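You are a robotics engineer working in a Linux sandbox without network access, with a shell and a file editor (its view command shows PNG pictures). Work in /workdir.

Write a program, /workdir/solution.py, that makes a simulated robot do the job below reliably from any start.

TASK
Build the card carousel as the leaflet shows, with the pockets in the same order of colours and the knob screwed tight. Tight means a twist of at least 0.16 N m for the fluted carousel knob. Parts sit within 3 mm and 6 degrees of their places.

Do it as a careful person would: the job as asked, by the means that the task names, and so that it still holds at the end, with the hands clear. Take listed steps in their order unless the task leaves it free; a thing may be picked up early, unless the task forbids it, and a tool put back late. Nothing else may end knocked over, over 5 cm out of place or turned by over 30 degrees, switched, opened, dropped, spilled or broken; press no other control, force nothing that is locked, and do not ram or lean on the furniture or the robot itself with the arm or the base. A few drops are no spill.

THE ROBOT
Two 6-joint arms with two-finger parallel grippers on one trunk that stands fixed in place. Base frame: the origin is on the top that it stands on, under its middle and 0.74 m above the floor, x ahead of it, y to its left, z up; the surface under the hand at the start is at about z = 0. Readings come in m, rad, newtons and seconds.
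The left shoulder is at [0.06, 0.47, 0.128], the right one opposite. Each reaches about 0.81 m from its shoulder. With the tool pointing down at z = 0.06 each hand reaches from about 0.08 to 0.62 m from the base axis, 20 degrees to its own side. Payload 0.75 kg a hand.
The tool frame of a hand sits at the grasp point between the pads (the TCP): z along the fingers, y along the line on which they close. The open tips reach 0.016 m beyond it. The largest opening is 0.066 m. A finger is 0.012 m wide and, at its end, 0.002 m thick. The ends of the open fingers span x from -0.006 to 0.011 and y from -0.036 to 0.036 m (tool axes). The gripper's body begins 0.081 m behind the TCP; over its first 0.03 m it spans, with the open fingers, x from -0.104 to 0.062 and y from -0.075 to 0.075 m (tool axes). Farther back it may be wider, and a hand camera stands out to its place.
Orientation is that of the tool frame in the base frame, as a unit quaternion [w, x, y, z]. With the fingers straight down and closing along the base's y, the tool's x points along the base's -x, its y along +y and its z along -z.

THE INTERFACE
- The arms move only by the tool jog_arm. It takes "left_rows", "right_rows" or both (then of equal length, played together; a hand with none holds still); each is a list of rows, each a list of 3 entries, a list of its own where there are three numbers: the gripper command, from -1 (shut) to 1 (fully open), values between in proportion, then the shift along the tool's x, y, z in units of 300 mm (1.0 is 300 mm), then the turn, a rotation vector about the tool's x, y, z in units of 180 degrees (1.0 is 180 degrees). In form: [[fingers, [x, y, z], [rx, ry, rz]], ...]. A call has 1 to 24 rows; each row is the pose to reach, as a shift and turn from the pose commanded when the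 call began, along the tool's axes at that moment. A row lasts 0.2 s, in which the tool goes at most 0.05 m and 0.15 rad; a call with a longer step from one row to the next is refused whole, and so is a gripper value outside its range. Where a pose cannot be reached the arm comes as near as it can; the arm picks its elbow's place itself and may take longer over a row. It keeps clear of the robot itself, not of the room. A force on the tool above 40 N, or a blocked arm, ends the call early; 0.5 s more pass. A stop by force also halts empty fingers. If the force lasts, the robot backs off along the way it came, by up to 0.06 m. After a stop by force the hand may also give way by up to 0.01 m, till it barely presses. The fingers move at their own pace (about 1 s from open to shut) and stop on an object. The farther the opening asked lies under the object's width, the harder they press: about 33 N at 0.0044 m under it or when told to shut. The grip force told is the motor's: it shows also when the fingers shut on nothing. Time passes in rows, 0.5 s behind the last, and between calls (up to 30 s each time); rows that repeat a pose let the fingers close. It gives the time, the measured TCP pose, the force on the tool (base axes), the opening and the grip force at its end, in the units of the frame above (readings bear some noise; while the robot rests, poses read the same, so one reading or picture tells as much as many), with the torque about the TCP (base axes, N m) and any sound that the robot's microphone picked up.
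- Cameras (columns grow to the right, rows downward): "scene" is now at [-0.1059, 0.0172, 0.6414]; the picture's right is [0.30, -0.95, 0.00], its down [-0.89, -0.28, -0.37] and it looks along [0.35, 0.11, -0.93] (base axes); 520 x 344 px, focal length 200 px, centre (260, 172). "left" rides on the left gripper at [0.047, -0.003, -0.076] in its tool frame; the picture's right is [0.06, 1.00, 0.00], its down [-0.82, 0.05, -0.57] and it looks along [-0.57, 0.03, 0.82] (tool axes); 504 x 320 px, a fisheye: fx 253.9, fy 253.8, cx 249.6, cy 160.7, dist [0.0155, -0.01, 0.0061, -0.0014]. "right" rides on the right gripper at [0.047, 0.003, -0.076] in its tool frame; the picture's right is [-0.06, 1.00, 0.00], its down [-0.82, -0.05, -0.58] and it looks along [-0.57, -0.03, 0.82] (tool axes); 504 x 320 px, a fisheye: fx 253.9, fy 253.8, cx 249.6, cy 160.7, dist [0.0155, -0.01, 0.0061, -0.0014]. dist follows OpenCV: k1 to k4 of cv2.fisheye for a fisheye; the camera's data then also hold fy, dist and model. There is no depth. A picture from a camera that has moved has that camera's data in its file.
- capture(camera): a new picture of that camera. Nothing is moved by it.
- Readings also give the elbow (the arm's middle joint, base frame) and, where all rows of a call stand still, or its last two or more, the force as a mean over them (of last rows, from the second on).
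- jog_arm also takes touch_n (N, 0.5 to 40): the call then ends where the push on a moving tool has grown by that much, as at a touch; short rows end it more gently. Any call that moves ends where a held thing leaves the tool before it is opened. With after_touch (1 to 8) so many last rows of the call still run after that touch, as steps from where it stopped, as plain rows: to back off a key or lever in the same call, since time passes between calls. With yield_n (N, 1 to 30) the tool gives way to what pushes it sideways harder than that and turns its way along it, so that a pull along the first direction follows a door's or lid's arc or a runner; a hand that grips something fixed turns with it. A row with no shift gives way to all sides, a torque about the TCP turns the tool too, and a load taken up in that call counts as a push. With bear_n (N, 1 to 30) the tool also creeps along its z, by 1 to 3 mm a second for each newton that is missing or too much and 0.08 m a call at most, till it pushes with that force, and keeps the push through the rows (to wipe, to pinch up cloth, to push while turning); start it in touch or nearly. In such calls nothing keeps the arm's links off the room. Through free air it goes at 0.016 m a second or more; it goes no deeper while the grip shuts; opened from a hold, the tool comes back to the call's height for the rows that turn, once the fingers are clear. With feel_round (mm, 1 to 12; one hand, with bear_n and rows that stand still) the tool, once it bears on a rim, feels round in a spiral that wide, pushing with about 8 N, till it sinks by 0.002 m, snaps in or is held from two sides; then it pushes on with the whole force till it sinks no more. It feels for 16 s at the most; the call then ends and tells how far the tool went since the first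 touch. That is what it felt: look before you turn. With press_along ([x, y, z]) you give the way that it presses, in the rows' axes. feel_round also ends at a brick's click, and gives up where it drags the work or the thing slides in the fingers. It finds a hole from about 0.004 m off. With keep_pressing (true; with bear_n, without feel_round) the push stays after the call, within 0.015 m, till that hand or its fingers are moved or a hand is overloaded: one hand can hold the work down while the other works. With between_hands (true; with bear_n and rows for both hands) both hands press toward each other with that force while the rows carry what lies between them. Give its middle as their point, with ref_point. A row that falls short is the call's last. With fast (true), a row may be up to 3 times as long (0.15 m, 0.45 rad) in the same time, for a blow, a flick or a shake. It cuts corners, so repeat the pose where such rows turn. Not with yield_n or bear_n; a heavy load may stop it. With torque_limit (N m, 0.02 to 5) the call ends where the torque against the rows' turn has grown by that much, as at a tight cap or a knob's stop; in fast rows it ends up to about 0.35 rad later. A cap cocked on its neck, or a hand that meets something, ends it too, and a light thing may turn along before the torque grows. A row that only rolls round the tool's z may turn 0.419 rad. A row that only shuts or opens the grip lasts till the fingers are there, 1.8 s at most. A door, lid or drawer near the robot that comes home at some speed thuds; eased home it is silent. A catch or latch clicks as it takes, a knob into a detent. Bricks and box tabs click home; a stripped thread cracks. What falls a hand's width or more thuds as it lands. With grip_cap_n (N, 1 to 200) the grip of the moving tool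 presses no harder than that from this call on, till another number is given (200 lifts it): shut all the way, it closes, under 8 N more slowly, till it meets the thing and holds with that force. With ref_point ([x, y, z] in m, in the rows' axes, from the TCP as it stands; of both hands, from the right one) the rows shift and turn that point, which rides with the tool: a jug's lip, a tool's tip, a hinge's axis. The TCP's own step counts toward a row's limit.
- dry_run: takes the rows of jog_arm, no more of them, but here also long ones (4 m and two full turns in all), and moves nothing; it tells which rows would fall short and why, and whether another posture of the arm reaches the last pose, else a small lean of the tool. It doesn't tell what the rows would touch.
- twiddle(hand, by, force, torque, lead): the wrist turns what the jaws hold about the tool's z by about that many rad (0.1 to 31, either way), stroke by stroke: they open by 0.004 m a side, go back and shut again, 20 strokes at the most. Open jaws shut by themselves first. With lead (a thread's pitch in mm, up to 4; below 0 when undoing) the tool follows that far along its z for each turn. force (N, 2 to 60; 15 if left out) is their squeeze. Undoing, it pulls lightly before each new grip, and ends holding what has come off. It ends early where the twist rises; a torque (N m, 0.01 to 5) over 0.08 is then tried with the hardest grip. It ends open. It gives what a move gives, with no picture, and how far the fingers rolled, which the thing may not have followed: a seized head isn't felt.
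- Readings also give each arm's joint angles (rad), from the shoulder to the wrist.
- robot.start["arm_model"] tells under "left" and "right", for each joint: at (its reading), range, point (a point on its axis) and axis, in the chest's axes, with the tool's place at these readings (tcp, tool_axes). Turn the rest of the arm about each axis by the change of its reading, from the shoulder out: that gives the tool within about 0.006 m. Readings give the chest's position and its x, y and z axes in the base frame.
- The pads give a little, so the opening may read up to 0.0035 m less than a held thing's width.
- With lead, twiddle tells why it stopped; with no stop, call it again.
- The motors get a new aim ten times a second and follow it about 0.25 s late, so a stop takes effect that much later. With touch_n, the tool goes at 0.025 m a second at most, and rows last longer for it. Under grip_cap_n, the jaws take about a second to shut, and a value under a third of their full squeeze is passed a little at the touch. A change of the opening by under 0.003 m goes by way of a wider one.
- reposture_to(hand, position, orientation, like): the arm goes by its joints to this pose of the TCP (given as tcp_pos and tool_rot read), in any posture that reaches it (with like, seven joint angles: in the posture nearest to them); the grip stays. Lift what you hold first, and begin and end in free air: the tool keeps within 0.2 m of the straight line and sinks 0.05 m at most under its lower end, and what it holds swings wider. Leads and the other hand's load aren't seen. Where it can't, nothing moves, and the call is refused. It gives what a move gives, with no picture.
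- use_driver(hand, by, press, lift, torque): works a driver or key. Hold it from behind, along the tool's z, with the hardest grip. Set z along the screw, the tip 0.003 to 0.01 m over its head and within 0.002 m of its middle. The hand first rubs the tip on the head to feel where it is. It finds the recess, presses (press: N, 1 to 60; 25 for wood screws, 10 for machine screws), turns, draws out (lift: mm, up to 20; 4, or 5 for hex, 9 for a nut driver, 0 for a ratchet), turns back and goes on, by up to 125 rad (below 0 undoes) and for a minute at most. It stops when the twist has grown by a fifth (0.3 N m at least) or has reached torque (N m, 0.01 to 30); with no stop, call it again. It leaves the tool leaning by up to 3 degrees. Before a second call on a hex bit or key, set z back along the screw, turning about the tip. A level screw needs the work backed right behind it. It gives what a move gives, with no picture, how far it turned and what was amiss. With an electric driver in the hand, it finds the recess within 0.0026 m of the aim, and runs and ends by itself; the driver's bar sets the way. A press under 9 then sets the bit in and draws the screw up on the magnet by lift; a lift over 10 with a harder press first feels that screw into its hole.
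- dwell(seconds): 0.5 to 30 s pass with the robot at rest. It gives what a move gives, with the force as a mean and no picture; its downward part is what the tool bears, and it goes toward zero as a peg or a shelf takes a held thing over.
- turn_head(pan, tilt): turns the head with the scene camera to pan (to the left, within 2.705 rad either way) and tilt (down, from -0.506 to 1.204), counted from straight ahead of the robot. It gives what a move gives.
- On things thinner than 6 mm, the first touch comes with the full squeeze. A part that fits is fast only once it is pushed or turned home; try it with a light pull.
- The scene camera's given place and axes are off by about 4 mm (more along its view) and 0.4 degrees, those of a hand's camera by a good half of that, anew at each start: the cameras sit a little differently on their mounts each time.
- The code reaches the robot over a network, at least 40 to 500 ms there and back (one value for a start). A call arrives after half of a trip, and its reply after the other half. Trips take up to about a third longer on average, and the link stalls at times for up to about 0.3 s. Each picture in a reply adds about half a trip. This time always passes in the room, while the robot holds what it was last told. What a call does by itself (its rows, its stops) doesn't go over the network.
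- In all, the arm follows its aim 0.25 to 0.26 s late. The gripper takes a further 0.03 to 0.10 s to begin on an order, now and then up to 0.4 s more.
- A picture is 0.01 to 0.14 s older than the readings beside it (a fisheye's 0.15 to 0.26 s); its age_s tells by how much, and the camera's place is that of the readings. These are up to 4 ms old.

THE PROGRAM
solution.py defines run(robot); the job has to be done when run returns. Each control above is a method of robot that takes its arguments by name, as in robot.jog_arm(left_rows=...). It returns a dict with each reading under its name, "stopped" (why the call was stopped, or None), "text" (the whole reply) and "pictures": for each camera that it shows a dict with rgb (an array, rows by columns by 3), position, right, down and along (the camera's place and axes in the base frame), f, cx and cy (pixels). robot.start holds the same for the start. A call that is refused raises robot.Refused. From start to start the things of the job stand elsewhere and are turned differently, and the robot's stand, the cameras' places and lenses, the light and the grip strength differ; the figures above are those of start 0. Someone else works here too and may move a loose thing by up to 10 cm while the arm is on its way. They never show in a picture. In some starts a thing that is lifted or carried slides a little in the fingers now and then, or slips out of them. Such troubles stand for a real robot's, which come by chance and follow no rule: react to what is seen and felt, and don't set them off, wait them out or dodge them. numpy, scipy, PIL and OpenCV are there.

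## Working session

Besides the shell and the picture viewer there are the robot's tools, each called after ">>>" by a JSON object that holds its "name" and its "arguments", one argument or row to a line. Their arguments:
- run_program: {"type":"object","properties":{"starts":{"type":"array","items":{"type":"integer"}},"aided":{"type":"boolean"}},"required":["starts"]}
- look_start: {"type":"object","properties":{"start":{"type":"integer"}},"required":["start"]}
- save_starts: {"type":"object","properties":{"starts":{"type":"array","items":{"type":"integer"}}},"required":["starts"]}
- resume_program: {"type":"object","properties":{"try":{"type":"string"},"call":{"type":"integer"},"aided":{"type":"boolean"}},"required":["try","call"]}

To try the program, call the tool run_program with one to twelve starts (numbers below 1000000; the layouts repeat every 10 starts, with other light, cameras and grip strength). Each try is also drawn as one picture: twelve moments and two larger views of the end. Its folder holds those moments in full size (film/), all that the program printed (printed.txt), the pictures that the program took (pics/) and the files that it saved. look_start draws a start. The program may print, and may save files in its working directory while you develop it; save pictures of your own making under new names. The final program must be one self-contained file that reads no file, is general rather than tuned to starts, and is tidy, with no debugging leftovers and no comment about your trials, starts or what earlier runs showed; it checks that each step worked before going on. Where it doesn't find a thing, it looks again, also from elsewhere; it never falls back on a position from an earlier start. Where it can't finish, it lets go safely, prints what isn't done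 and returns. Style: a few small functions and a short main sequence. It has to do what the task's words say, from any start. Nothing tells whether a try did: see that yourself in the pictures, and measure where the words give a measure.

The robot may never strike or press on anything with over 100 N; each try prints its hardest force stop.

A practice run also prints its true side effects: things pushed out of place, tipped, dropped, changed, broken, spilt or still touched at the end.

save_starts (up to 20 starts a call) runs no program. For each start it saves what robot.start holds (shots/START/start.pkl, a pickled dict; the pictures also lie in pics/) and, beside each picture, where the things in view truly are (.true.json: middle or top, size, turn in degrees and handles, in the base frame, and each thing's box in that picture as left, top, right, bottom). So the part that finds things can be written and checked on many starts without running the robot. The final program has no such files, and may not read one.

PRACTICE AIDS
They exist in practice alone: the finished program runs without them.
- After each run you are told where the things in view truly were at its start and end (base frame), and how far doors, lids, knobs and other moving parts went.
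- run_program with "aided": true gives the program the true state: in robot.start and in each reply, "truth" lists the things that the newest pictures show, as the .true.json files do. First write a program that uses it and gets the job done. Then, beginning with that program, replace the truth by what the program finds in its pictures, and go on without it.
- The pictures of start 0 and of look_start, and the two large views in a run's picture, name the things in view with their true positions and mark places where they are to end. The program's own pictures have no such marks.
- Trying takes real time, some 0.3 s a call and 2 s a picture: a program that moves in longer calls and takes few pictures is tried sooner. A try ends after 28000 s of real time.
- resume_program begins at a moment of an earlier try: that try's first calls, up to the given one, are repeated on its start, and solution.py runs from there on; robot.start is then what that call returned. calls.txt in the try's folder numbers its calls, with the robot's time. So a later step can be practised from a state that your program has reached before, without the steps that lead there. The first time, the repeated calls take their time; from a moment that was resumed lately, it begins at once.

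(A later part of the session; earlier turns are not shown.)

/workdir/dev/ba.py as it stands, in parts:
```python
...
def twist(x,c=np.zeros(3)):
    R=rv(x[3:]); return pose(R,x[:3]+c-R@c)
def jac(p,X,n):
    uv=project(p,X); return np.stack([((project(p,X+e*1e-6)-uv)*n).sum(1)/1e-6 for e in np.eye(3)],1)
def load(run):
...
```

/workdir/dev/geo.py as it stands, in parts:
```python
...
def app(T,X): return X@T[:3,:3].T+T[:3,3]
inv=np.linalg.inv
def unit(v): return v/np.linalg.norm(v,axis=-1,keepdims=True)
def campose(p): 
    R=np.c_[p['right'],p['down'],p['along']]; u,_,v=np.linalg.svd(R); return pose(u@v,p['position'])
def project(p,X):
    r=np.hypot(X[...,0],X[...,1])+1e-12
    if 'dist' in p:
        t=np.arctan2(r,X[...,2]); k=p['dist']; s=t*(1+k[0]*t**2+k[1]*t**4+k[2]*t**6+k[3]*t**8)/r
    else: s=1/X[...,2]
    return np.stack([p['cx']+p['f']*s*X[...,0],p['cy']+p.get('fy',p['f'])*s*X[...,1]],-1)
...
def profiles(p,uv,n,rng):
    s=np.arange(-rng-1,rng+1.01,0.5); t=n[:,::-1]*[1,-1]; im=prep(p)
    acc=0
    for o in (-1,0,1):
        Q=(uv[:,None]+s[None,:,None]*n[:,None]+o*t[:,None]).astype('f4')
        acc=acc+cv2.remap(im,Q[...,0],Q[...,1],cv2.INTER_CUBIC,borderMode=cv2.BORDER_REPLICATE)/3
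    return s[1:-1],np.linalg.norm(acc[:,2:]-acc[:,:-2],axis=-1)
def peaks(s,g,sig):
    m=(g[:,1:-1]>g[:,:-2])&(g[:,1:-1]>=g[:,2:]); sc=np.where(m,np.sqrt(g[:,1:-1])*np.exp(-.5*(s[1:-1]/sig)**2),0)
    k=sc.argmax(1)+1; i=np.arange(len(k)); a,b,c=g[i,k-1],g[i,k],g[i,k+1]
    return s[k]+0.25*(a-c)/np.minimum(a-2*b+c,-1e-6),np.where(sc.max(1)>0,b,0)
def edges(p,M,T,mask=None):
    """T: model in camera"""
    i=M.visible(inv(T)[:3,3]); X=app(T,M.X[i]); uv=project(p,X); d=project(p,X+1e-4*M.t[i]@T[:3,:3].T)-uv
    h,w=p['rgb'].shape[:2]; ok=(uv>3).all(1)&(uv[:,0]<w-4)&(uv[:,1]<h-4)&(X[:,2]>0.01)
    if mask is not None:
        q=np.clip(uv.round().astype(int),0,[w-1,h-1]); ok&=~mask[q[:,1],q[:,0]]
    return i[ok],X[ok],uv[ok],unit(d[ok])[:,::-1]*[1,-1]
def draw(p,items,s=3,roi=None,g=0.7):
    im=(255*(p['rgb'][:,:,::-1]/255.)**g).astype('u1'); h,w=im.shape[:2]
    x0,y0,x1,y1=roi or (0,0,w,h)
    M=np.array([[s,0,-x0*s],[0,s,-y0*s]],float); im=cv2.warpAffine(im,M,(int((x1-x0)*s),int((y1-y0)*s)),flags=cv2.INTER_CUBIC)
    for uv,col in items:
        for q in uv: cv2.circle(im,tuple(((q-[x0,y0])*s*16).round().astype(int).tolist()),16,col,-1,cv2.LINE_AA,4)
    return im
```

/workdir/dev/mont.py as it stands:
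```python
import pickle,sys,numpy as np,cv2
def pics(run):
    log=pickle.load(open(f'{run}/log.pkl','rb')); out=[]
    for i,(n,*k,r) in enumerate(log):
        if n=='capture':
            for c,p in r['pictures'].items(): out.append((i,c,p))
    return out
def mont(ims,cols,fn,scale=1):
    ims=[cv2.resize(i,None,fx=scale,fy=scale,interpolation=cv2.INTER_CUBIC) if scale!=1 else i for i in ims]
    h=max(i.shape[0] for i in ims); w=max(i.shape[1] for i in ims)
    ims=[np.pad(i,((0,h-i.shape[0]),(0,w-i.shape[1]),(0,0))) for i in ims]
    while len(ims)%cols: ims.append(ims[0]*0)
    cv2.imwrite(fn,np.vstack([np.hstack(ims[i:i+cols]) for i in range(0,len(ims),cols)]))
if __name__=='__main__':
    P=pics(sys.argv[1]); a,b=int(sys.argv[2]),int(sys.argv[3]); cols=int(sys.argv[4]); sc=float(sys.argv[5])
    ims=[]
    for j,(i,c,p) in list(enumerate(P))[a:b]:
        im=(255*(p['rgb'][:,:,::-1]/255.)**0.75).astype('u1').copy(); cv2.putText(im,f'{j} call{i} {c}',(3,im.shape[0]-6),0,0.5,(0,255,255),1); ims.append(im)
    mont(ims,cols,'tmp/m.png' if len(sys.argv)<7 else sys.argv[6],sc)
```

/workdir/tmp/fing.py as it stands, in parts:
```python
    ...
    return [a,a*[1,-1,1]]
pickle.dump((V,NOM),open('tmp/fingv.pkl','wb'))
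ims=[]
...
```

View /workdir/tmp/m.png

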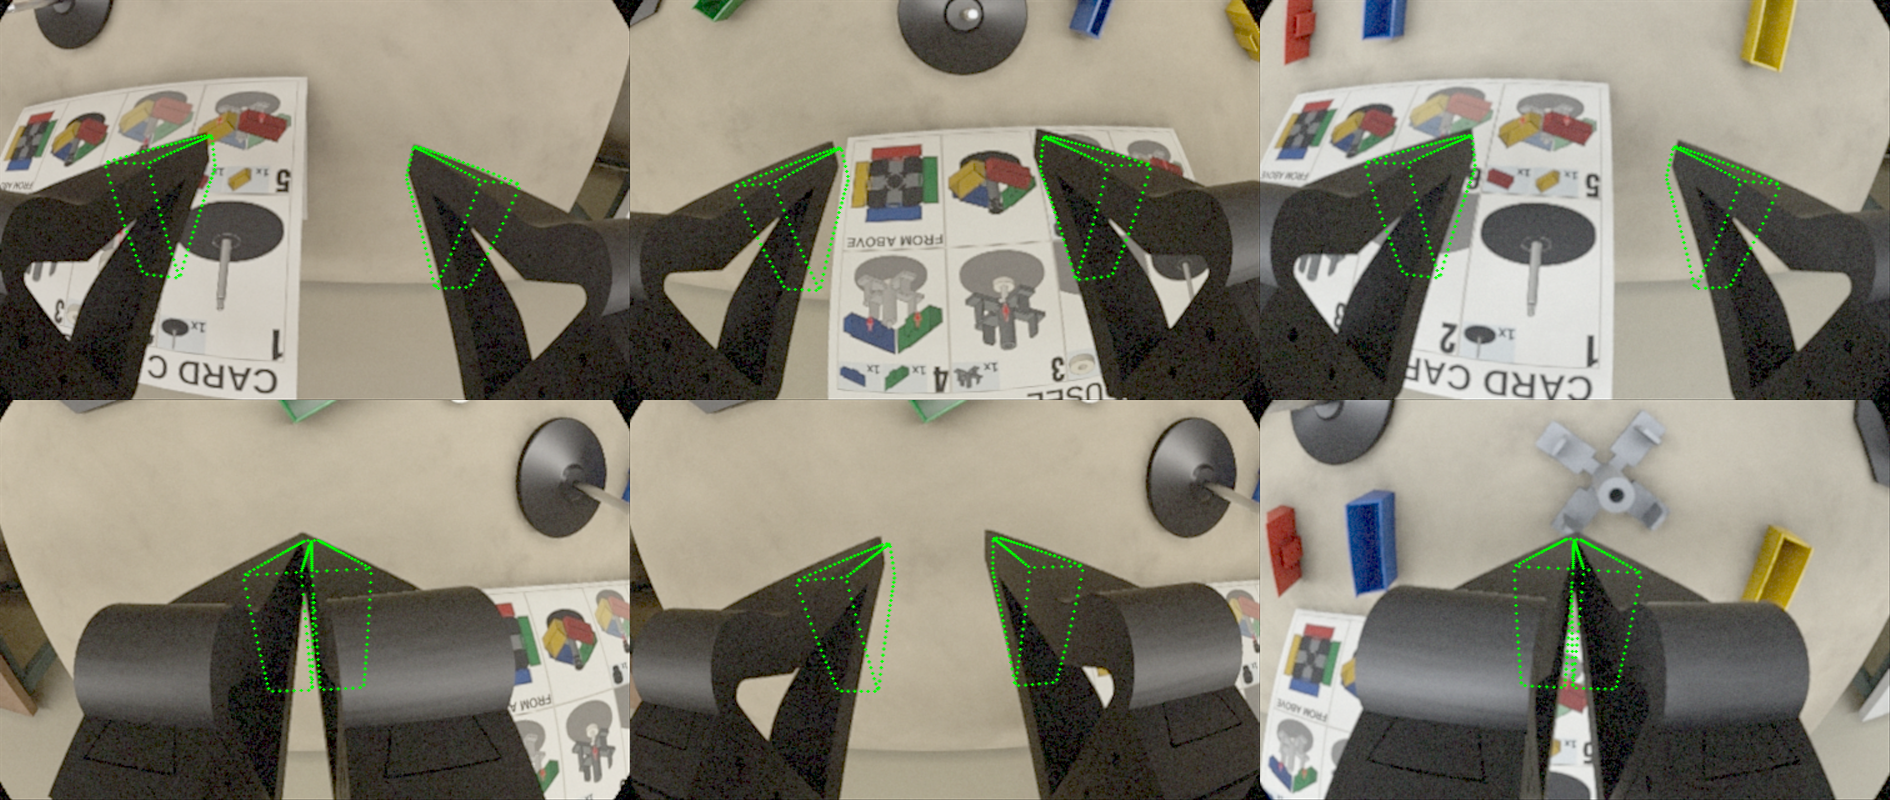

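```bash
cd /workdir; cat > tmp/fing2.py <<'E'
import sys; sys.path.insert(0,'dev')
from ba import *
V,NOM=pickle.load(open('tmp/fingv.pkl','rb'))
np.set_printoptions(precision=2,suppress=True,linewidth=200)
F=dict(xa0=-6,xb0=6,i0=0,t0=1.5,xa1=-16,xb1=18,i1=1.5,t1=12,z0=16)
def lines(F,gap):
    segs=[((F['xb1'],F['t1'],-25),(F['xb0'],F['t0'],F['z0']),20),((F['xb0'],F['i0'],F['z0']),(F['xa0'],F['i0'],F['z0']),8),((F['xa0'],F['i0'],F['z0']),(F['xa1'],F['i1'],-25),20)]
    X,t=[],[]
    for a,b,n in segs[:3 if gap>0 else 1]:
        a,b=np.array(a),np.array(b); f=(np.arange(n)+1)/(n+1); X.append(a+f[:,None]*(b-a)); t.append(np.tile(unit(b-a),(n,1)))
    X=np.vstack(X)/1000+[0,gap/2,0]; t=np.vstack(t); return np.vstack([X,X*[1,-1,1]]),np.vstack([t,-t*[1,-1,1]])
keys=sorted({v['key'] for v in V}); Mt={k:NOM[k[1]].copy() for k in keys}; names=list(F); F0=dict(F)
for sig in [6]*4+[3]*4+[1.5]*6:
    N=6*len(keys)+len(names); H=np.zeros((N,N)); b=np.zeros(N); res=[]
    for v in V:
        p=v['p']; a=keys.index(v['key']); T=inv(Mt[v['key']]); X0,t=lines(F,v['gap']); X=app(T,X0); uv=project(p,X); n=unit(project(p,X+1e-4*t@T[:3,:3].T)-uv)[:,::-1]*[1,-1]
        s,g=profiles(p,uv,n,int(2*sig+1)); r,g=peaks(s,g,sig); w=np.minimum(g/30,1)**2/(1+(r/(sig*.5))**2)**2/.3**2
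        Jc=jac(p,X,n); J=np.zeros((len(X),N)); J[:,6*a:6*a+6]=-np.c_[Jc,np.cross(X,Jc)]
        for m,nm in enumerate(names): J[:,6*len(keys)+m]=((Jc@T[:3,:3])*(lines({**F,nm:F[nm]+1},v['gap'])[0]-X0)).sum(1)
        H+=J.T@(J*w[:,None]); b+=J.T@(w*r); res.append(r); v['uv']=uv
    for a,k in enumerate(keys):
        D=inv(Mt[k])@NOM[k[1]]; e=np.r_[D[:3,3],Rot.from_matrix(D[:3,:3]).as_rotvec()]; s=np.array([.0015]*3+[.004]*3)
        H[6*a+np.arange(6),6*a+np.arange(6)]+=1/s**2; b[6*a:6*a+6]+=e/s**2
    for m,nm in enumerate(names): j=6*len(keys)+m; H[j,j]+=1/2**2; b[j]+=(F0[nm]-F[nm])/2**2
    x=np.linalg.solve(H,b)
    for a,k in enumerate(keys): Mt[k]=Mt[k]@twist(x[6*a:6*a+6])
    for m,nm in enumerate(names): F[nm]+=x[6*len(keys)+m]
print(np.median(abs(np.concatenate(res))),{k:round(float(x),2) for k,x in F.items()},np.sqrt(np.diag(inv(H))[-len(names):]))
D=np.array([np.r_[(Mt[k]-NOM[k[1]])[:3,3]*1000,np.degrees(Rot.from_matrix(Mt[k][:3,:3]@NOM[k[1]][:3,:3].T).as_rotvec())] for k in keys]); print(D[:10],D.mean(0),D.std(0))
print(np.sqrt(np.diag(inv(H))[12:18])*1000)
mont([draw(V[j]['p'],[(V[j]['uv'],(0,255,0))],2,(100,70,400,250),0.5) for j in (0,1,18,40,41,42)],3,'tmp/m.png')
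E
python3 tmp/fing2.py
```

```text
0.0856798067688942 {'xa0': -1.52, 'xb0': 8.81, 'i0': -0.03, 't0': -0.14, 'xa1': -15.2, 'xb1': 17.23, 'i1': 3.43, 't1': 17.41, 'z0': 16.44} [0.25 0.24 0.05 0.14 0.29 0.24 0.09 0.15 0.28]
[[ 0.48  0.29  2.5  -0.24  0.11 -0.25]
 [ 0.16  2.21 -0.2  -0.28 -0.19  0.01]
 [ 0.99 -0.17  0.55  0.02  0.17 -0.01]
 [-1.54 -0.89  1.17  0.16 -0.02  0.12]
 [-0.49  0.45 -4.45  0.08  0.1  -0.37]
 [ 0.01 -0.14 -4.06  0.1  -0.2  -0.07]
 [ 1.93 -0.78 -0.99 -0.19  0.19 -0.03]
 [ 3.78  2.96 -2.06 -0.07  0.04  0.29]
 [-1.97 -1.94  1.75 -0.3  -0.04  0.1 ]
 [ 1.6   1.14 -2.8   0.   -0.08 -0.17]] [-0.1  -0.1  -0.03 -0.05 -0.01 -0.  ] [2.08 1.37 2.81 0.15 0.17 0.24]
[0.19 0.25 0.24 1.43 1.83 0.43]
```

View /workdir/tmp/m.png

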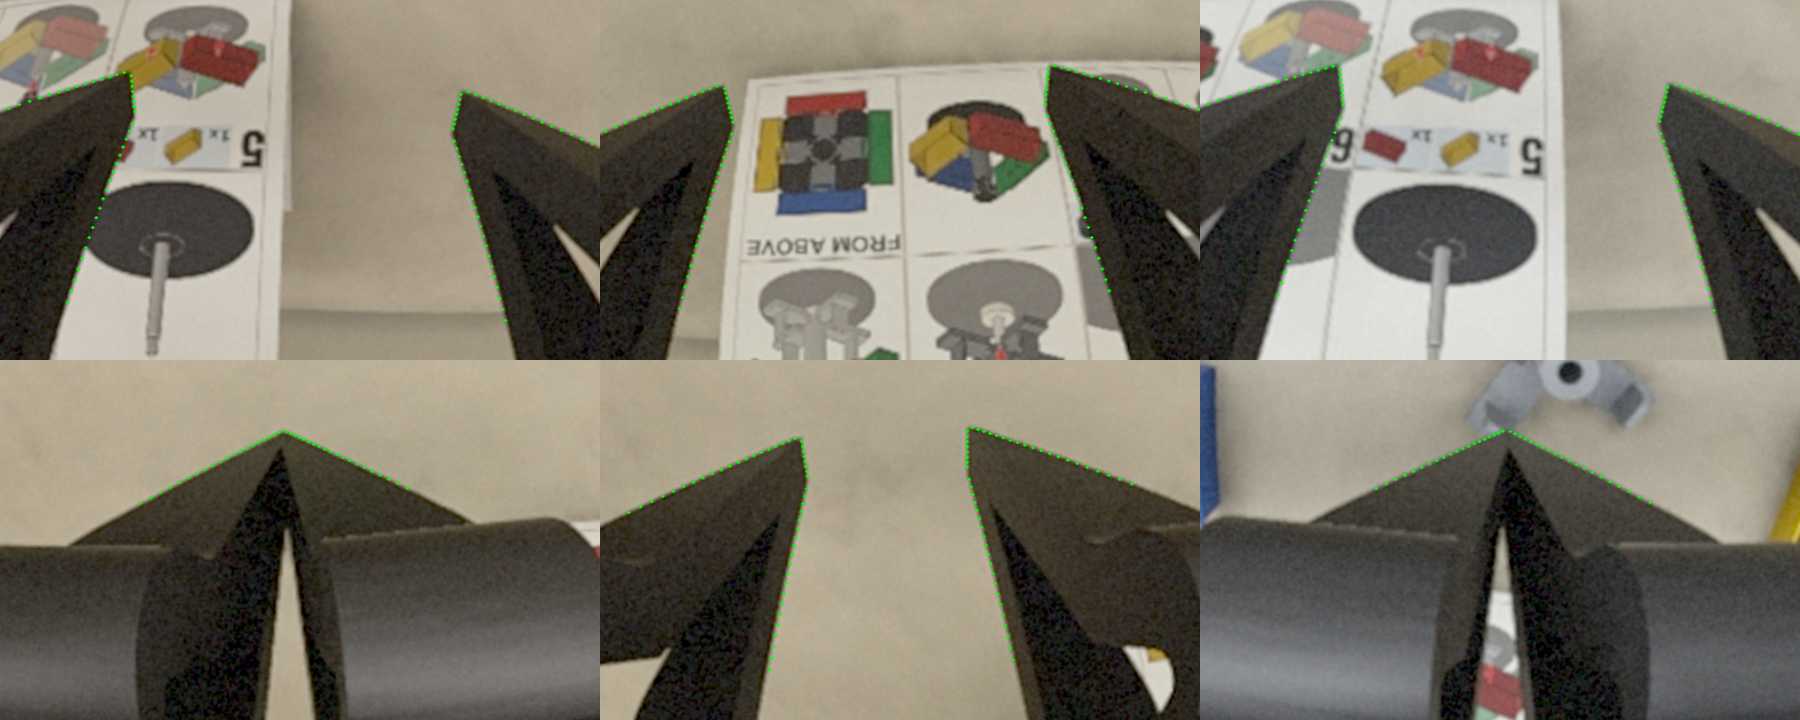

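```bash
cd /workdir; mkdir -p src; cat > src/a_geometry.py <<'E'
"""Builds the card carousel: foot, thrust ring, hub, four pockets, knob.

Every part has an edge model. The scene camera finds the parts roughly; the hand cameras then
fit the models to both the held part and its seat, and the arm is steered by the difference.
"""
import cv2
import numpy as np
from numpy.linalg import inv, norm
from scipy.spatial.transform import Rotation

MM = 0.001
DEG = np.pi / 180


class Trouble(Exception):
    """A step did not work out."""


# ---------------------------------------------------------------- poses and shapes

def unit(v):
    return v / norm(v, axis=-1, keepdims=True)


def pose(at=(0, 0, 0), turn=(0, 0, 0)):
    """4 x 4 pose from a position and a rotation (vector or matrix)."""
    out = np.eye(4)
    out[:3, :3] = turn if np.ndim(turn) == 2 else Rotation.from_rotvec(turn).as_matrix()
    out[:3, 3] = at
    return out


def flat(x, y, z=0.0, yaw=0.0):
    return pose((x, y, z), (0, 0, yaw))


def raised(T, height):
    return flat(0, 0, height) @ T


def carry(T, points):
    return points @ T[:3, :3].T + T[:3, 3]


def rotvec(T):
    return Rotation.from_matrix(T[:3, :3]).as_rotvec()


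def twist(T):
    return np.r_[T[:3, 3], rotvec(T)]


def yaw_of(T):
    return np.arctan2(T[1, 0], T[0, 0])


def wrap(angle, period=2 * np.pi):
    return (angle + period / 2) % period - period / 2


def levelling(T):
    """The smallest rotation that stands T's z axis upright."""
    axis = np.cross(T[:3, 2], (0, 0, 1))
    return pose(turn=axis * np.arctan2(norm(axis), T[2, 2]) / (norm(axis) + 1e-12))[:3, :3]


def rect(x0, x1, y0, y1, z):
    return np.array([(x0, y0, z), (x1, y0, z), (x1, y1, z), (x0, y1, z)], float)


def circle(r, z, n=40):
    a = np.arange(n) * 2 * np.pi / n
    return np.c_[r * np.cos(a), r * np.sin(a), np.full(n, z)]


def box(x0, x1, y0, y1, z0, z1):
    return np.array([rect(x0, x1, y0, y1, z0), rect(x0, x1, y0, y1, z1)])


def cone(r0, z0, r1, z1, n=40):
    return np.array([circle(r0, z0, n), circle(r1, z1, n)])


def slab(x0, x1, outline):
    return np.array([[(x, y, z) for y, z in outline] for x in (x0, x1)], float)


class Shape:
    """Convex solids (two parallel outlines each, in mm), with points along their edges."""

    def __init__(self, solids, holes=(), spacing=2.0):
        self.faces, edges = [], []
        for a, b in (solid * MM for solid in solids):
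            a2, b2, n = np.roll(a, -1, 0), np.roll(b, -1, 0), len(a)
            cap = np.cross(a[1] - a[0], a[2] - a[0])
            normals, on = unit(np.vstack([np.cross(a2 - a, b - a), cap, cap])), np.vstack([a, a[0], b[0]])
            normals *= np.sign(((on - (a + b).mean(0) / 2) * normals).sum(1))[:, None]
            self.faces.append((normals, (normals * on).sum(1)))
            for i in range(n):
                edges += [(a[i], a2[i], normals[i], normals[n]), (b[i], b2[i], normals[i], normals[n + 1]),
                          (a[i], b[i], normals[i], normals[i - 1])]
        rims = [(p, q, (0, 0, 1), (0, 0, 0)) for h in holes for p, q in zip(h * MM, np.roll(h * MM, -1, 0))]
        start, end, left, right = np.array(edges + rims).transpose(1, 0, 2)
        length = norm(end - start, axis=1)
        count = np.maximum(1, np.round(length / (spacing * MM))).astype(int)
        e = np.repeat(np.arange(len(count)), count)
        part = np.concatenate([(np.arange(k) + 0.5) / k for k in count])
        points, along = start[e] + (end - start)[e] * part[:, None], unit(end - start)[e]
        sharp = (left * right).sum(1)[e] < 0.9
        # Probe round each edge point, to drop the seams where two solids join flush.
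        a = (np.arange(16)[:, None, None] + 0.5) * np.pi / 8
        probes = points + 0.3 * MM * (np.cos(a) * left[e] + np.sin(a) * np.cross(along, left[e]))
        buried = (self.distance(probes) < 1e-7).sum(0)
        first = np.isin(np.arange(len(e)), np.unique(np.round(points * 2000), axis=0, return_index=True)[1])
        keep = (e >= len(edges)) | np.where(sharp, first & (buried != 8) & (buried < 15), buried <= 8)
        self.points, self.along, self.sharp = points[keep], along[keep], sharp[keep]
        self.left, self.right, self.step = left[e][keep], right[e][keep], (length / count)[e][keep]

    def distance(self, points):
        return np.min([(points @ normals.T - d).max(-1) for normals, d in self.faces], axis=0)

    def hides(self, eye, points, margin=-0.1 * MM):
        """Which points cannot be seen from the eye for this shape, grown by the margin."""
        rays, hidden = points - eye, np.zeros(len(points), bool)
        for normals, d in self.faces:
            slope = rays @ normals.T + 1e-12
            t = (d + margin - normals @ eye) / slope
            hidden |= np.where(slope < 0, t, 0).max(1).clip(0) < np.where(slope > 0, t, 1).min(1).clip(max=0.998)
        return hidden

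    def seen_from(self, eye):
        left, right = (((eye - self.points) * n).sum(1) > 0 for n in (self.left, self.right))
        i = np.flatnonzero(np.where(self.sharp, left | right, left != right))
        return i[~self.hides(eye, self.points[i])]


# ---------------------------------------------------------------- the kit and the robot's body

def hub_solids():
    arm = [box(10, 20.4, -5.7, 5.7, 0, 7.4), box(20.4, 64, -12.5, 12.5, 0, 7.4),
           slab(46.1, 49.7, [(-9.7, 7.4), (9.7, 7.4), (9.7, 35), (7, 39.2), (-7, 39.2), (-9.7, 35)])]
    return [cone(11.8, 0, 11.8, 70)] + [carry(flat(0, 0, 0, k * 90 * DEG), s) for k in range(4) for s in arm]


def pocket_solids():
    end = [(-6.6, 0), (17.1, 0), (17.1, 27.7), (-6.6, 44.6)]
    return [box(-48, 48, -8.7, -6.6, 0, 50), box(-45.9, 45.9, 15, 17.1, 0, 27.7), box(-45.9, 45.9, -6.6, 15, 0, 2),
            slab(-48, -45.9, end), slab(45.9, 48, end), box(-13.3, 13.3, -16.8, -14.2, 0, 33.5),
            box(-13.3, -10.8, -14.2, -8.7, 0, 33.5), box(10.8, 13.3, -14.2, -8.7, 0, 33.5)]


def finger_solids(gap):
    """Both fingers in the tool frame, for a gap in m."""
    one = [np.array([rect(-1.5, 8.8, 0, 0.1, 16.4), rect(-27, 24.4, 6.3, 32, -60)]), box(0, 30, 3, 34, -64, -41)]
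    return [(s + (0, gap / MM / 2, 0)) * (1, side, 1) for s in one for side in (1, -1)]


FOOT = Shape([cone(66, 0, 66, 9.2, 90), cone(66, 9.2, 18.9, 16, 90), cone(18.9, 16, 16.1, 21.5),
              cone(5, 21.5, 5, 102, 24), cone(3.5, 102, 3.5, 114, 24)])
RING = Shape([cone(16, 0, 16, 8.2)], holes=[circle(5.4, 8.2)])
HUB = Shape(hub_solids(), holes=[circle(5.3, 70)])
POCKET = Shape(pocket_solids())
KNOB = Shape([cone(10.7, 0, 10.7, 13), cone(15.4, 13, 15.4, 27)])
LEAFLET = Shape([slab(-210, 210, [(-96, 0), (-95, 0), (96, 265), (95, 265)])], spacing=8)
MAST = Shape([cone(52, 0, 52, 60, 12), box(-35, 30, -35, 35, 60, 140),
              np.array([rect(-25, 20, -22, 22, 140), rect(-130, -85, -22, 22, 600)])], spacing=20)
ARM_BASE = Shape([cone(115, 0, 115, 15, 12), cone(75, 15, 75, 170, 12), box(-220, 0, -55, 55, 0, 70)], spacing=20)

FINGER_OUTLINE = MM * np.array([[(17.2, 17.4, -25), (8.8, -0.14, 16.44)], [(8.8, 0, 16.44), (-1.5, 0, 16.44)],
                                [(-1.5, 0, 16.44), (-15.2, 3.43, -25)]])
CAMERA_MOUNT = {'left': pose((0.047, -0.0028, -0.076), (-0.4900, -0.4612, 1.4595)),
                'right': pose((0.047, 0.0028, -0.076), (-0.4688, -0.4977, 1.5743))}
COLOURS = ('red', 'yellow', 'green', 'blue')
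SHAPES = {'leaflet': LEAFLET, 'foot': FOOT, 'ring': RING, 'hub': HUB, 'knob': KNOB, **dict.fromkeys(COLOURS, POCKET)}
SYMMETRY = {FOOT: 0, RING: 0, KNOB: 0, HUB: 90 * DEG, POCKET: 360 * DEG, LEAFLET: 360 * DEG}
E
cat > src/b_vision.py <<'E'


# ---------------------------------------------------------------- fitting shapes to pictures

class View:
    """A picture, the camera's pose, and the shapes (shape, pose) that may stand in the way."""

    def __init__(self, picture, camera=None):
        self.lens, self.screens = picture, []
        self.told = pose(picture['position'], Rotation.from_matrix(
            np.c_[picture['right'], picture['down'], picture['along']]).as_matrix())
        self.camera = self.told if camera is None else camera
        self.image = cv2.GaussianBlur(picture['rgb'].astype(np.float32), (0, 0), 0.5)
        smooth = cv2.GaussianBlur(self.image, (0, 0), 1.0)
        self.slopes = [cv2.Sobel(smooth, -1, *d) / 8 for d in ((1, 0), (0, 1))]
        self.size = np.array(self.image.shape[1::-1])

    def project(self, points):
        lens, p = self.lens, carry(inv(self.camera), points)
        if 'dist' in lens:
            r = norm(p[..., :2], axis=-1) + 1e-12
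            angle = np.arctan2(r, p[..., 2])
            scale = angle * np.polyval(np.r_[lens['dist'][::-1], 1], angle ** 2) / r
        else:
            scale = 1 / p[..., 2].clip(1e-3)
        return p[..., :2] * scale[..., None] * (lens['f'], lens.get('fy', lens['f'])) + (lens['cx'], lens['cy'])

    def sample(self, pixels, image=None):
        pixels = pixels.astype(np.float32)
        return cv2.remap(self.image if image is None else image, pixels[..., 0], pixels[..., 1],
                         cv2.INTER_CUBIC, borderMode=cv2.BORDER_REPLICATE)

    def shows(self, points):
        pixels = self.project(points)
        ok = ((pixels > 3) & (pixels < self.size - 4)).all(1) & (norm(pixels - self.size / 2, axis=1) < 270)
        for shape, T in self.screens:
            ok[ok] = ~shape.hides(carry(inv(T), self.camera[:3, 3]), carry(inv(T), points[ok]), 0.8 * MM)
        return ok

    def outline(self, shape, T):
        """The visible edge points of a shape: places, pixels, normals in the picture, weights."""
        i = shape.seen_from(carry(inv(T), self.camera[:3, 3]))
        i = i[self.shows(carry(T, shape.points[i]))]
        return self.edge_marks(carry(T, shape.points[i]), shape.along[i] @ T[:3, :3].T * shape.step[i, None])

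    def edge_marks(self, points, steps):
        pixels = self.project(points)
        along = (self.project(points + steps / 10) - pixels) * 10
        return points, pixels, unit(along)[:, ::-1] * (1, -1), (norm(along, axis=1) / 3).clip(max=1)

    def edge_offsets(self, pixels, normals, spread):
        """How far along each normal the likeliest edge lies (px), and how strong it is."""
        s = np.arange(-int(2.5 * spread) - 2, int(2.5 * spread) + 2.1, 0.5)
        line = pixels[:, None] + s[:, None] * normals[:, None]
        profile = np.mean([self.sample(line + k * normals[:, None, ::-1] * (1, -1)) for k in (-1, 0, 1)], axis=0)
        slope = norm(profile[:, 2:] - profile[:, :-2], axis=-1)
        before, here, after, s = slope[:, :-2], slope[:, 1:-1], slope[:, 2:], s[2:-2]
        merit = ((here > before) & (here >= after)) * np.sqrt(here) * np.exp(-0.5 * (s / spread) ** 2)
        best = np.arange(len(pixels)), merit.argmax(1)
        fine = 0.25 * (before - after)[best] / (before - 2 * here + after)[best].clip(max=-1e-6)
        return s[best[1]] + fine.clip(-0.5, 0.5), here[best] * (merit[best] > 0)


def refine(view, marks, T, slack, spreads=(3, 3, 2, 2, 1.5, 1.2, 1.2, 1.2), prior=None):
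    """Moves pose T till the edge marks(T) lie on the picture's edges.

    The slack is the doubt in the prior pose (3 shifts, 3 turns, in its own axes).
    Returns the pose and the share of the edges that were found in their places.
    """
    prior, stiffness, share = T if prior is None else prior, 1 / np.square(slack), 0.0
    for spread in spreads:
        points, pixels, normals, weight = marks(T)
        if weight.sum() < 6:
            return T, 0.0
        offset, strength = view.edge_offsets(pixels, normals, spread)
        share = np.average((abs(offset) < 0.9) * (strength / 10).clip(max=1) ** 2, weights=weight)
        weight = weight * (strength / 20).clip(max=1) ** 2 / (1 + (2 * offset / spread) ** 2) ** 2
        shift = np.stack([((view.project(points + 1e-6 * axis) - pixels) * normals).sum(1) * 1e6
                          for axis in T[:3, :3].T], axis=1)
        J = np.c_[shift, np.cross(carry(inv(T), points), shift)]
        step = np.linalg.solve(J.T * weight @ J + np.diag(stiffness),
                               J.T @ (weight * offset) + stiffness * twist(inv(T) @ prior))
        T = T @ pose(step[:3], step[3:])
    return T, share


def guesses(view, shape, poses, reach, count):
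    """Slides each pose's outline over the picture by up to reach px; returns the best poses."""
    stride = 1 if reach < 12 else 2
    shifts = np.mgrid[-reach:reach + 1:stride, -reach:reach + 1:stride].reshape(2, -1).T
    found = []
    for T in poses:
        points, pixels, normals, weight = view.outline(shape, T)
        if weight.sum() < 6:
            continue
        i = np.arange(0, len(points), len(points) // 250 + 1)
        u, v = (pixels[i].round().astype(int) + shifts[:, None]).clip(0, view.size - 1).transpose(2, 0, 1)
        slope = norm(view.slopes[0][v, u] * normals[i, :1] + view.slopes[1][v, u] * normals[i, 1:], axis=-1)
        score = np.sqrt(slope.clip(max=25)) @ weight[i] / weight[i].sum()
        middle = points.mean(0)
        per_metre = (view.project(middle + MM * np.eye(3)[:2]) - view.project(middle)).T / MM
        for _ in range(count):
            k = score.argmax()
            found.append((score[k], flat(*np.linalg.solve(per_metre, shifts[k])) @ T))
            score[norm(shifts - shifts[k], axis=1) < 4] = 0
    return [T for _, T in sorted(found, key=lambda f: -f[0])[:count]]


def fit(view, shape, T, slack, reach=0, yaws=(0,), count=3):
    """The pose near T at which the shape matches the picture best, and the share of edges found."""
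    slack = np.array(slack, float)
    if not SYMMETRY[shape]:
        slack[5], yaws = 1e-4, (0,)
    starts = guesses(view, shape, [T @ flat(0, 0, 0, a) for a in yaws], reach, count) if reach else [T]
    return max((refine(view, lambda P: view.outline(shape, P), S, slack) for S in starts),
               key=lambda f: f[1], default=(T, 0.0))


def find_mount(picture, side, gap):
    """Where the hand's camera truly sits in the tool frame, from the outline of the open fingers."""
    view, part = View(picture, CAMERA_MOUNT[side]), np.linspace(0.06, 0.94, 16)[:, None, None]
    start, end = FINGER_OUTLINE.transpose(1, 0, 2) + (0, gap / 2, 0)
    points = (start + part * (end - start)).reshape(-1, 3)
    steps = np.tile((end - start) / 16, (16, 1))
    points, steps = (carry(inv(view.camera), np.r_[a, a * (1, -1, 1)]) for a in (points, steps))
    steps -= inv(view.camera)[:3, 3]
    nominal, slack = view.camera, np.array([3 * MM] * 3 + [0.1 * DEG] * 3)
    marks = lambda T: view.edge_marks(carry(T, points), steps @ T[:3, :3].T)
    T, share = refine(view, marks, nominal, slack, spreads=[10] * 3 + [5] * 3 + [2] * 3 + [1.2] * 3)
    return nominal @ inv(T) @ nominal, share


# ---------------------------------------------------------------- finding the parts on the table

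TABLE_GRID = np.stack(np.meshgrid(np.arange(-0.16, 0.52, 0.004), np.arange(-0.52, 0.52, 0.004), indexing='ij'), -1)
LOOKS = {'foot': (0.066, 0.010), 'ring': (0.016, 0.008), 'hub': (0.05, 0.02), 'knob': (0.016, 0.02),
         **dict.fromkeys(COLOURS, (0.03, 0.025))}  # radius and height of the patch that a part shows
HUES = {'red': 0, 'yellow': 48, 'green': 135, 'blue': 225}
TABLE_COLOUR = np.array([165, 150, 122])


def top_view(view, image, height):
    return view.sample(view.project(np.dstack([TABLE_GRID, np.full(TABLE_GRID.shape[:2], height)])), image)


def likeness(view, name):
    """0 to 1 for each pixel: has it the part's colour, judged against that of the table?"""
    middle = (abs(TABLE_GRID - (0.13, 0)) < (0.16, 0.3)).all(-1)
    ratio = view.image / np.median(top_view(view, view.image, 0)[middle], axis=0)
    level = ratio.mean(-1)
    hue, saturation, value = cv2.split(cv2.cvtColor((ratio * TABLE_COLOUR).astype(np.float32), cv2.COLOR_RGB2HSV))
    if name in HUES:
        score = np.minimum((saturation - 0.45) * 6, 3 - abs(wrap(hue - HUES[name], 360)) / 10) * (value > 25)
    elif name == 'hub':
        score = np.minimum(((ratio[..., 2] - ratio[..., 0]) / level.clip(0.2) - 0.08) * 7, (level - 0.3) * 8)
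        score = np.minimum(score, (0.45 - saturation) * 8)
    elif name in ('ring', 'leaflet'):
        score = np.minimum((ratio[..., 2] - 1.15) * 5, (level - 1.05) * 8)
    else:
        score = np.minimum((0.7 - level) * 5, (0.6 - saturation) * 8 + (level < 0.2) * 8)
    return score.clip(0, 1).astype(np.float32)


def find_leaflet(view):
    """The leaflet leans ahead of the robot or behind it: the bright sheet with the right outline."""
    bright = cv2.morphologyEx(likeness(view, 'leaflet'), cv2.MORPH_CLOSE, np.ones((15, 15)))
    u, v = np.meshgrid(np.arange(-0.225, 0.23, 0.01), np.arange(-0.045, 0.7, 0.03))
    sheet = np.stack([u, 0.191 * v - 0.096, 0.265 * v], -1).reshape(-1, 3)
    inside = ((abs(u) < 0.21) & (v > 0)).ravel()
    tries = [flat(ahead * x, y, 0, (yaw - ahead * 90) * DEG) for ahead in (1, -1) for x in np.arange(0.15, 0.65, 0.015)
             for y in np.arange(-0.25, 0.25, 0.02) for yaw in range(-20, 21, 5)]

    def contrast(T):
        pixels = view.project(carry(T, sheet))
        seen = ((pixels > 0) & (pixels < view.size)).all(1)
        values = view.sample(pixels[None], bright)[0] * seen
        return values[inside].mean() - values[~inside].mean()

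    return fit(view, LEAFLET, max(tries, key=contrast), ON_TABLE, 8, np.arange(-4, 5, 2) * DEG)


ON_TABLE = (0.02, 0.02, 1e-4, 1e-4, 1e-4, 0.3)


def find_part(view, name):
    """Looks for a loose part in a scene picture: patches of its colour, checked against its shape."""
    (radius, height), shape = LOOKS[name], SHAPES[name]
    patch = top_view(view, likeness(view, name), height)
    spots = np.c_[TABLE_GRID.reshape(-1, 2), np.full(patch.size, height)]
    blur = lambda r: cv2.GaussianBlur(patch, (0, 0), r / 0.004)
    response = blur(0.6 * radius) - blur(1.3 * radius)
    peaks = np.flatnonzero((response == cv2.dilate(response, np.ones((9, 9)))) & (response > 0.06))
    peaks = peaks[view.shows(spots[peaks])]
    yaws = np.arange(0, SYMMETRY[shape] + 1e-3, 10 * DEG)
    found = []
    for k in sorted(peaks, key=lambda k: -response.flat[k])[:4]:
        T, share = fit(view, shape, flat(*spots[k, :2]), ON_TABLE, 7, yaws, count=5)
        found.append((T, share, response.flat[k]))
    return found
E
cat > build.sh <<'E'
cd /workdir; cat src/[a-z]_*.py > core.py
E
sh build.sh; cat > tmp/t_scene.py <<'E'
import sys,pickle,json,time; sys.path[:0]=['.','dev']
from core import *
from mont import mont
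np.set_printoptions(precision=3,suppress=True,linewidth=200)
KEY={'foot':'foot','ring':'ring','hub':'hub','knob':'knob','leaflet':'leaflet',**{c:c for c in COLOURS}}
ims=[]
for i in map(int,sys.argv[1:]):
    s=pickle.load(open(f'shots/{i}/start.pkl','rb')); tr=json.load(open(f'shots/{i}/pics/000_scene.true.json'))['things']
    t0=time.time(); v=View(s['pictures']['scene']); v.screens=[(MAST,np.eye(4))]+[(ARM_BASE,flat(.06,y)) for y in (.47,-.47)]
    im=cv2.resize(s['pictures']['scene']['rgb'][:,:,::-1],None,fx=1.25,fy=1.25)
    def dr(sh,T,c):
        for q in v.outline(sh,T)[1]: cv2.circle(im,tuple(((q+.1)*1.25).round().astype(int).tolist()),0,c,-1)
    L,sh=find_leaflet(v); print(i,'leaflet',L[:2,3],round(yaw_of(L)/DEG),round(sh,2),[(t['centre'],t['yaw']) for t in tr if t['name']=='leaflet'],round(time.time()-t0,1),[round(find_mount(s['pictures'][c],c,.066)[1],2) for c in ('left','right')]); dr(LEAFLET,L,(0,255,0))
    sc=v.screens; v.screens=[]
    for a,b in sc: dr(a,b,(255,0,255))
    v.screens=sc+[(LEAFLET,L)]
    for n in LOOKS:
        f=find_part(v,n); t=[t for t in tr if n in t['name']][0]; out=[]
        for T,sh,r in f:
            e=(T[:2,3]-t['centre'][:2])*1000; ye=wrap(yaw_of(T)/DEG-t['yaw']-180,SYMMETRY[SHAPES[n]]/DEG or 1e-9)
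            out.append(f'[{norm(e):.0f}mm {ye:.0f}d s{sh:.2f} r{r:.2f}]')
        if f: dr(SHAPES[n],f[0][0],(0,255,0))
        print('   ',n,*out)
    ims.append(im)
mont(ims,3,'tmp/m.png')
E
time python3 tmp/t_scene.py 0 1 2 3 4 8
```

```text
0 leaflet [0.409 0.04 ] -88 0.61 [([0.46, 0.045, 0.133], -87.0)] 2.6 [np.float64(0.97), np.float64(0.97)]
    foot [8mm -0d s0.83 r0.44]
    ring [568mm -0d s0.46 r0.37] [447mm 0d s0.56 r0.25] [510mm 0d s0.68 r0.25] [394mm -0d s0.58 r0.23]
    hub [3mm -1d s0.87 r0.32] [135mm 11d s0.45 r0.24] [231mm 22d s0.49 r0.08]
    knob [490mm -0d s0.84 r0.37] [343mm -0d s0.55 r0.27] [291mm -0d s0.55 r0.27] [518mm 0d s0.71 r0.26]
    red
    yellow [2mm 0d s0.88 r0.40]
    green
    blue [4mm -0d s0.76 r0.35]
1 leaflet [-0.186 -0.187] 91 0.27 [] 2.1 [np.float64(1.0), np.float64(1.0)]
    foot [240mm -0d s0.48 r0.14] [194mm -0d s0.42 r0.12]
    ring [7mm 0d s0.84 r0.41] [232mm -0d s0.15 r0.16] [178mm 0d s0.43 r0.14] [334mm -0d s0.25 r0.12]
    hub [7mm 0d s0.91 r0.26] [574mm 25d s0.54 r0.24] [332mm 31d s0.42 r0.22]
    knob [143mm 0d s0.54 r0.42] [391mm 0d s0.82 r0.37] [156mm 0d s0.75 r0.37] [179mm 0d s0.50 r0.33]
    red [8mm 0d s0.91 r0.44]
    yellow [7mm 1d s0.96 r0.45]
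    green [8mm 1d s0.94 r0.40]
    blue
2 leaflet [0.491 0.001] -97 0.78 [([0.48, -0.005, 0.133], -99.0)] 3.0 [np.float64(1.0), np.float64(0.93)]
    foot
    ring [6mm -0d s0.84 r0.39] [729mm -0d s0.34 r0.28] [122mm -0d s0.72 r0.27] [178mm 0d s0.00 r0.24]
    hub [498mm 37d s0.62 r0.19] [571mm -38d s0.22 r0.08] [536mm 33d s0.56 r0.08]
    knob [521mm -0d s0.87 r0.28] [311mm 0d s0.50 r0.26] [280mm 0d s0.56 r0.26] [626mm 0d s0.43 r0.23]
    red [342mm 139d s0.94 r0.28]
    yellow [8mm -0d s0.96 r0.45]
    green
    blue
3 leaflet [ 0.42  -0.057] -92 0.83 [] 2.1 [np.float64(0.97), np.float64(0.93)]
    foot
    ring [752mm -0d s0.48 r0.35] [663mm 0d s0.63 r0.22] [650mm 0d s0.45 r0.20] [400mm -0d s0.47 r0.08]
    hub [6mm 0d s0.91 r0.34] [163mm -39d s0.35 r0.24] [364mm 12d s0.52 r0.20]
    knob [399mm 0d s0.69 r0.35] [270mm -0d s0.44 r0.27] [251mm -0d s0.55 r0.26] [523mm -0d s0.56 r0.25]
    red
    yellow [7mm -0d s0.91 r0.44]
    green
    blue [7mm -0d s0.91 r0.46]
4 leaflet [ 0.461 -0.004] -99 0.62 [([0.487, -0.009, 0.133], -101.0)] 3.4 [np.float64(1.0), np.float64(1.0)]
    foot [4mm -0d s0.92 r0.37] [478mm -0d s0.34 r0.11] [218mm 0d s0.56 r0.09]
    ring [8mm 0d s0.88 r0.45] [516mm -0d s0.50 r0.28] [406mm 0d s0.55 r0.21] [437mm 0d s0.69 r0.20]
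    hub [6mm 1d s0.90 r0.35] [220mm -20d s0.45 r0.27] [256mm 0d s0.40 r0.08] [258mm 34d s0.45 r0.07]
    knob [337mm -0d s0.69 r0.41] [415mm -0d s0.64 r0.39] [588mm 0d s0.82 r0.36] [757mm 0d s0.60 r0.35]
    red [5mm 1d s0.97 r0.45]
    yellow [6mm 1d s0.94 r0.41]
    green
    blue [10mm -1d s0.96 r0.47]
8 leaflet [-0.169 -0.03 ] 103 1.0 [] 2.6 [np.float64(1.0), np.float64(1.0)]
    foot [392mm 0d s0.40 r0.27] [236mm 0d s0.66 r0.14]
    ring [615mm 0d s0.45 r0.22] [615mm -0d s0.37 r0.20] [853mm 0d s0.53 r0.19] [613mm -0d s0.67 r0.17]
    hub [6mm 0d s0.91 r0.26]
    knob [338mm 0d s0.65 r0.35] [464mm -0d s0.82 r0.34] [302mm -0d s0.66 r0.32] [496mm -0d s0.79 r0.30]
    red [3mm -1d s0.94 r0.39]
    yellow
    green [4mm 1d s0.93 r0.31]
    blue
real	0m39.820s
user	0m38.246s
sys	0m0.248s
```

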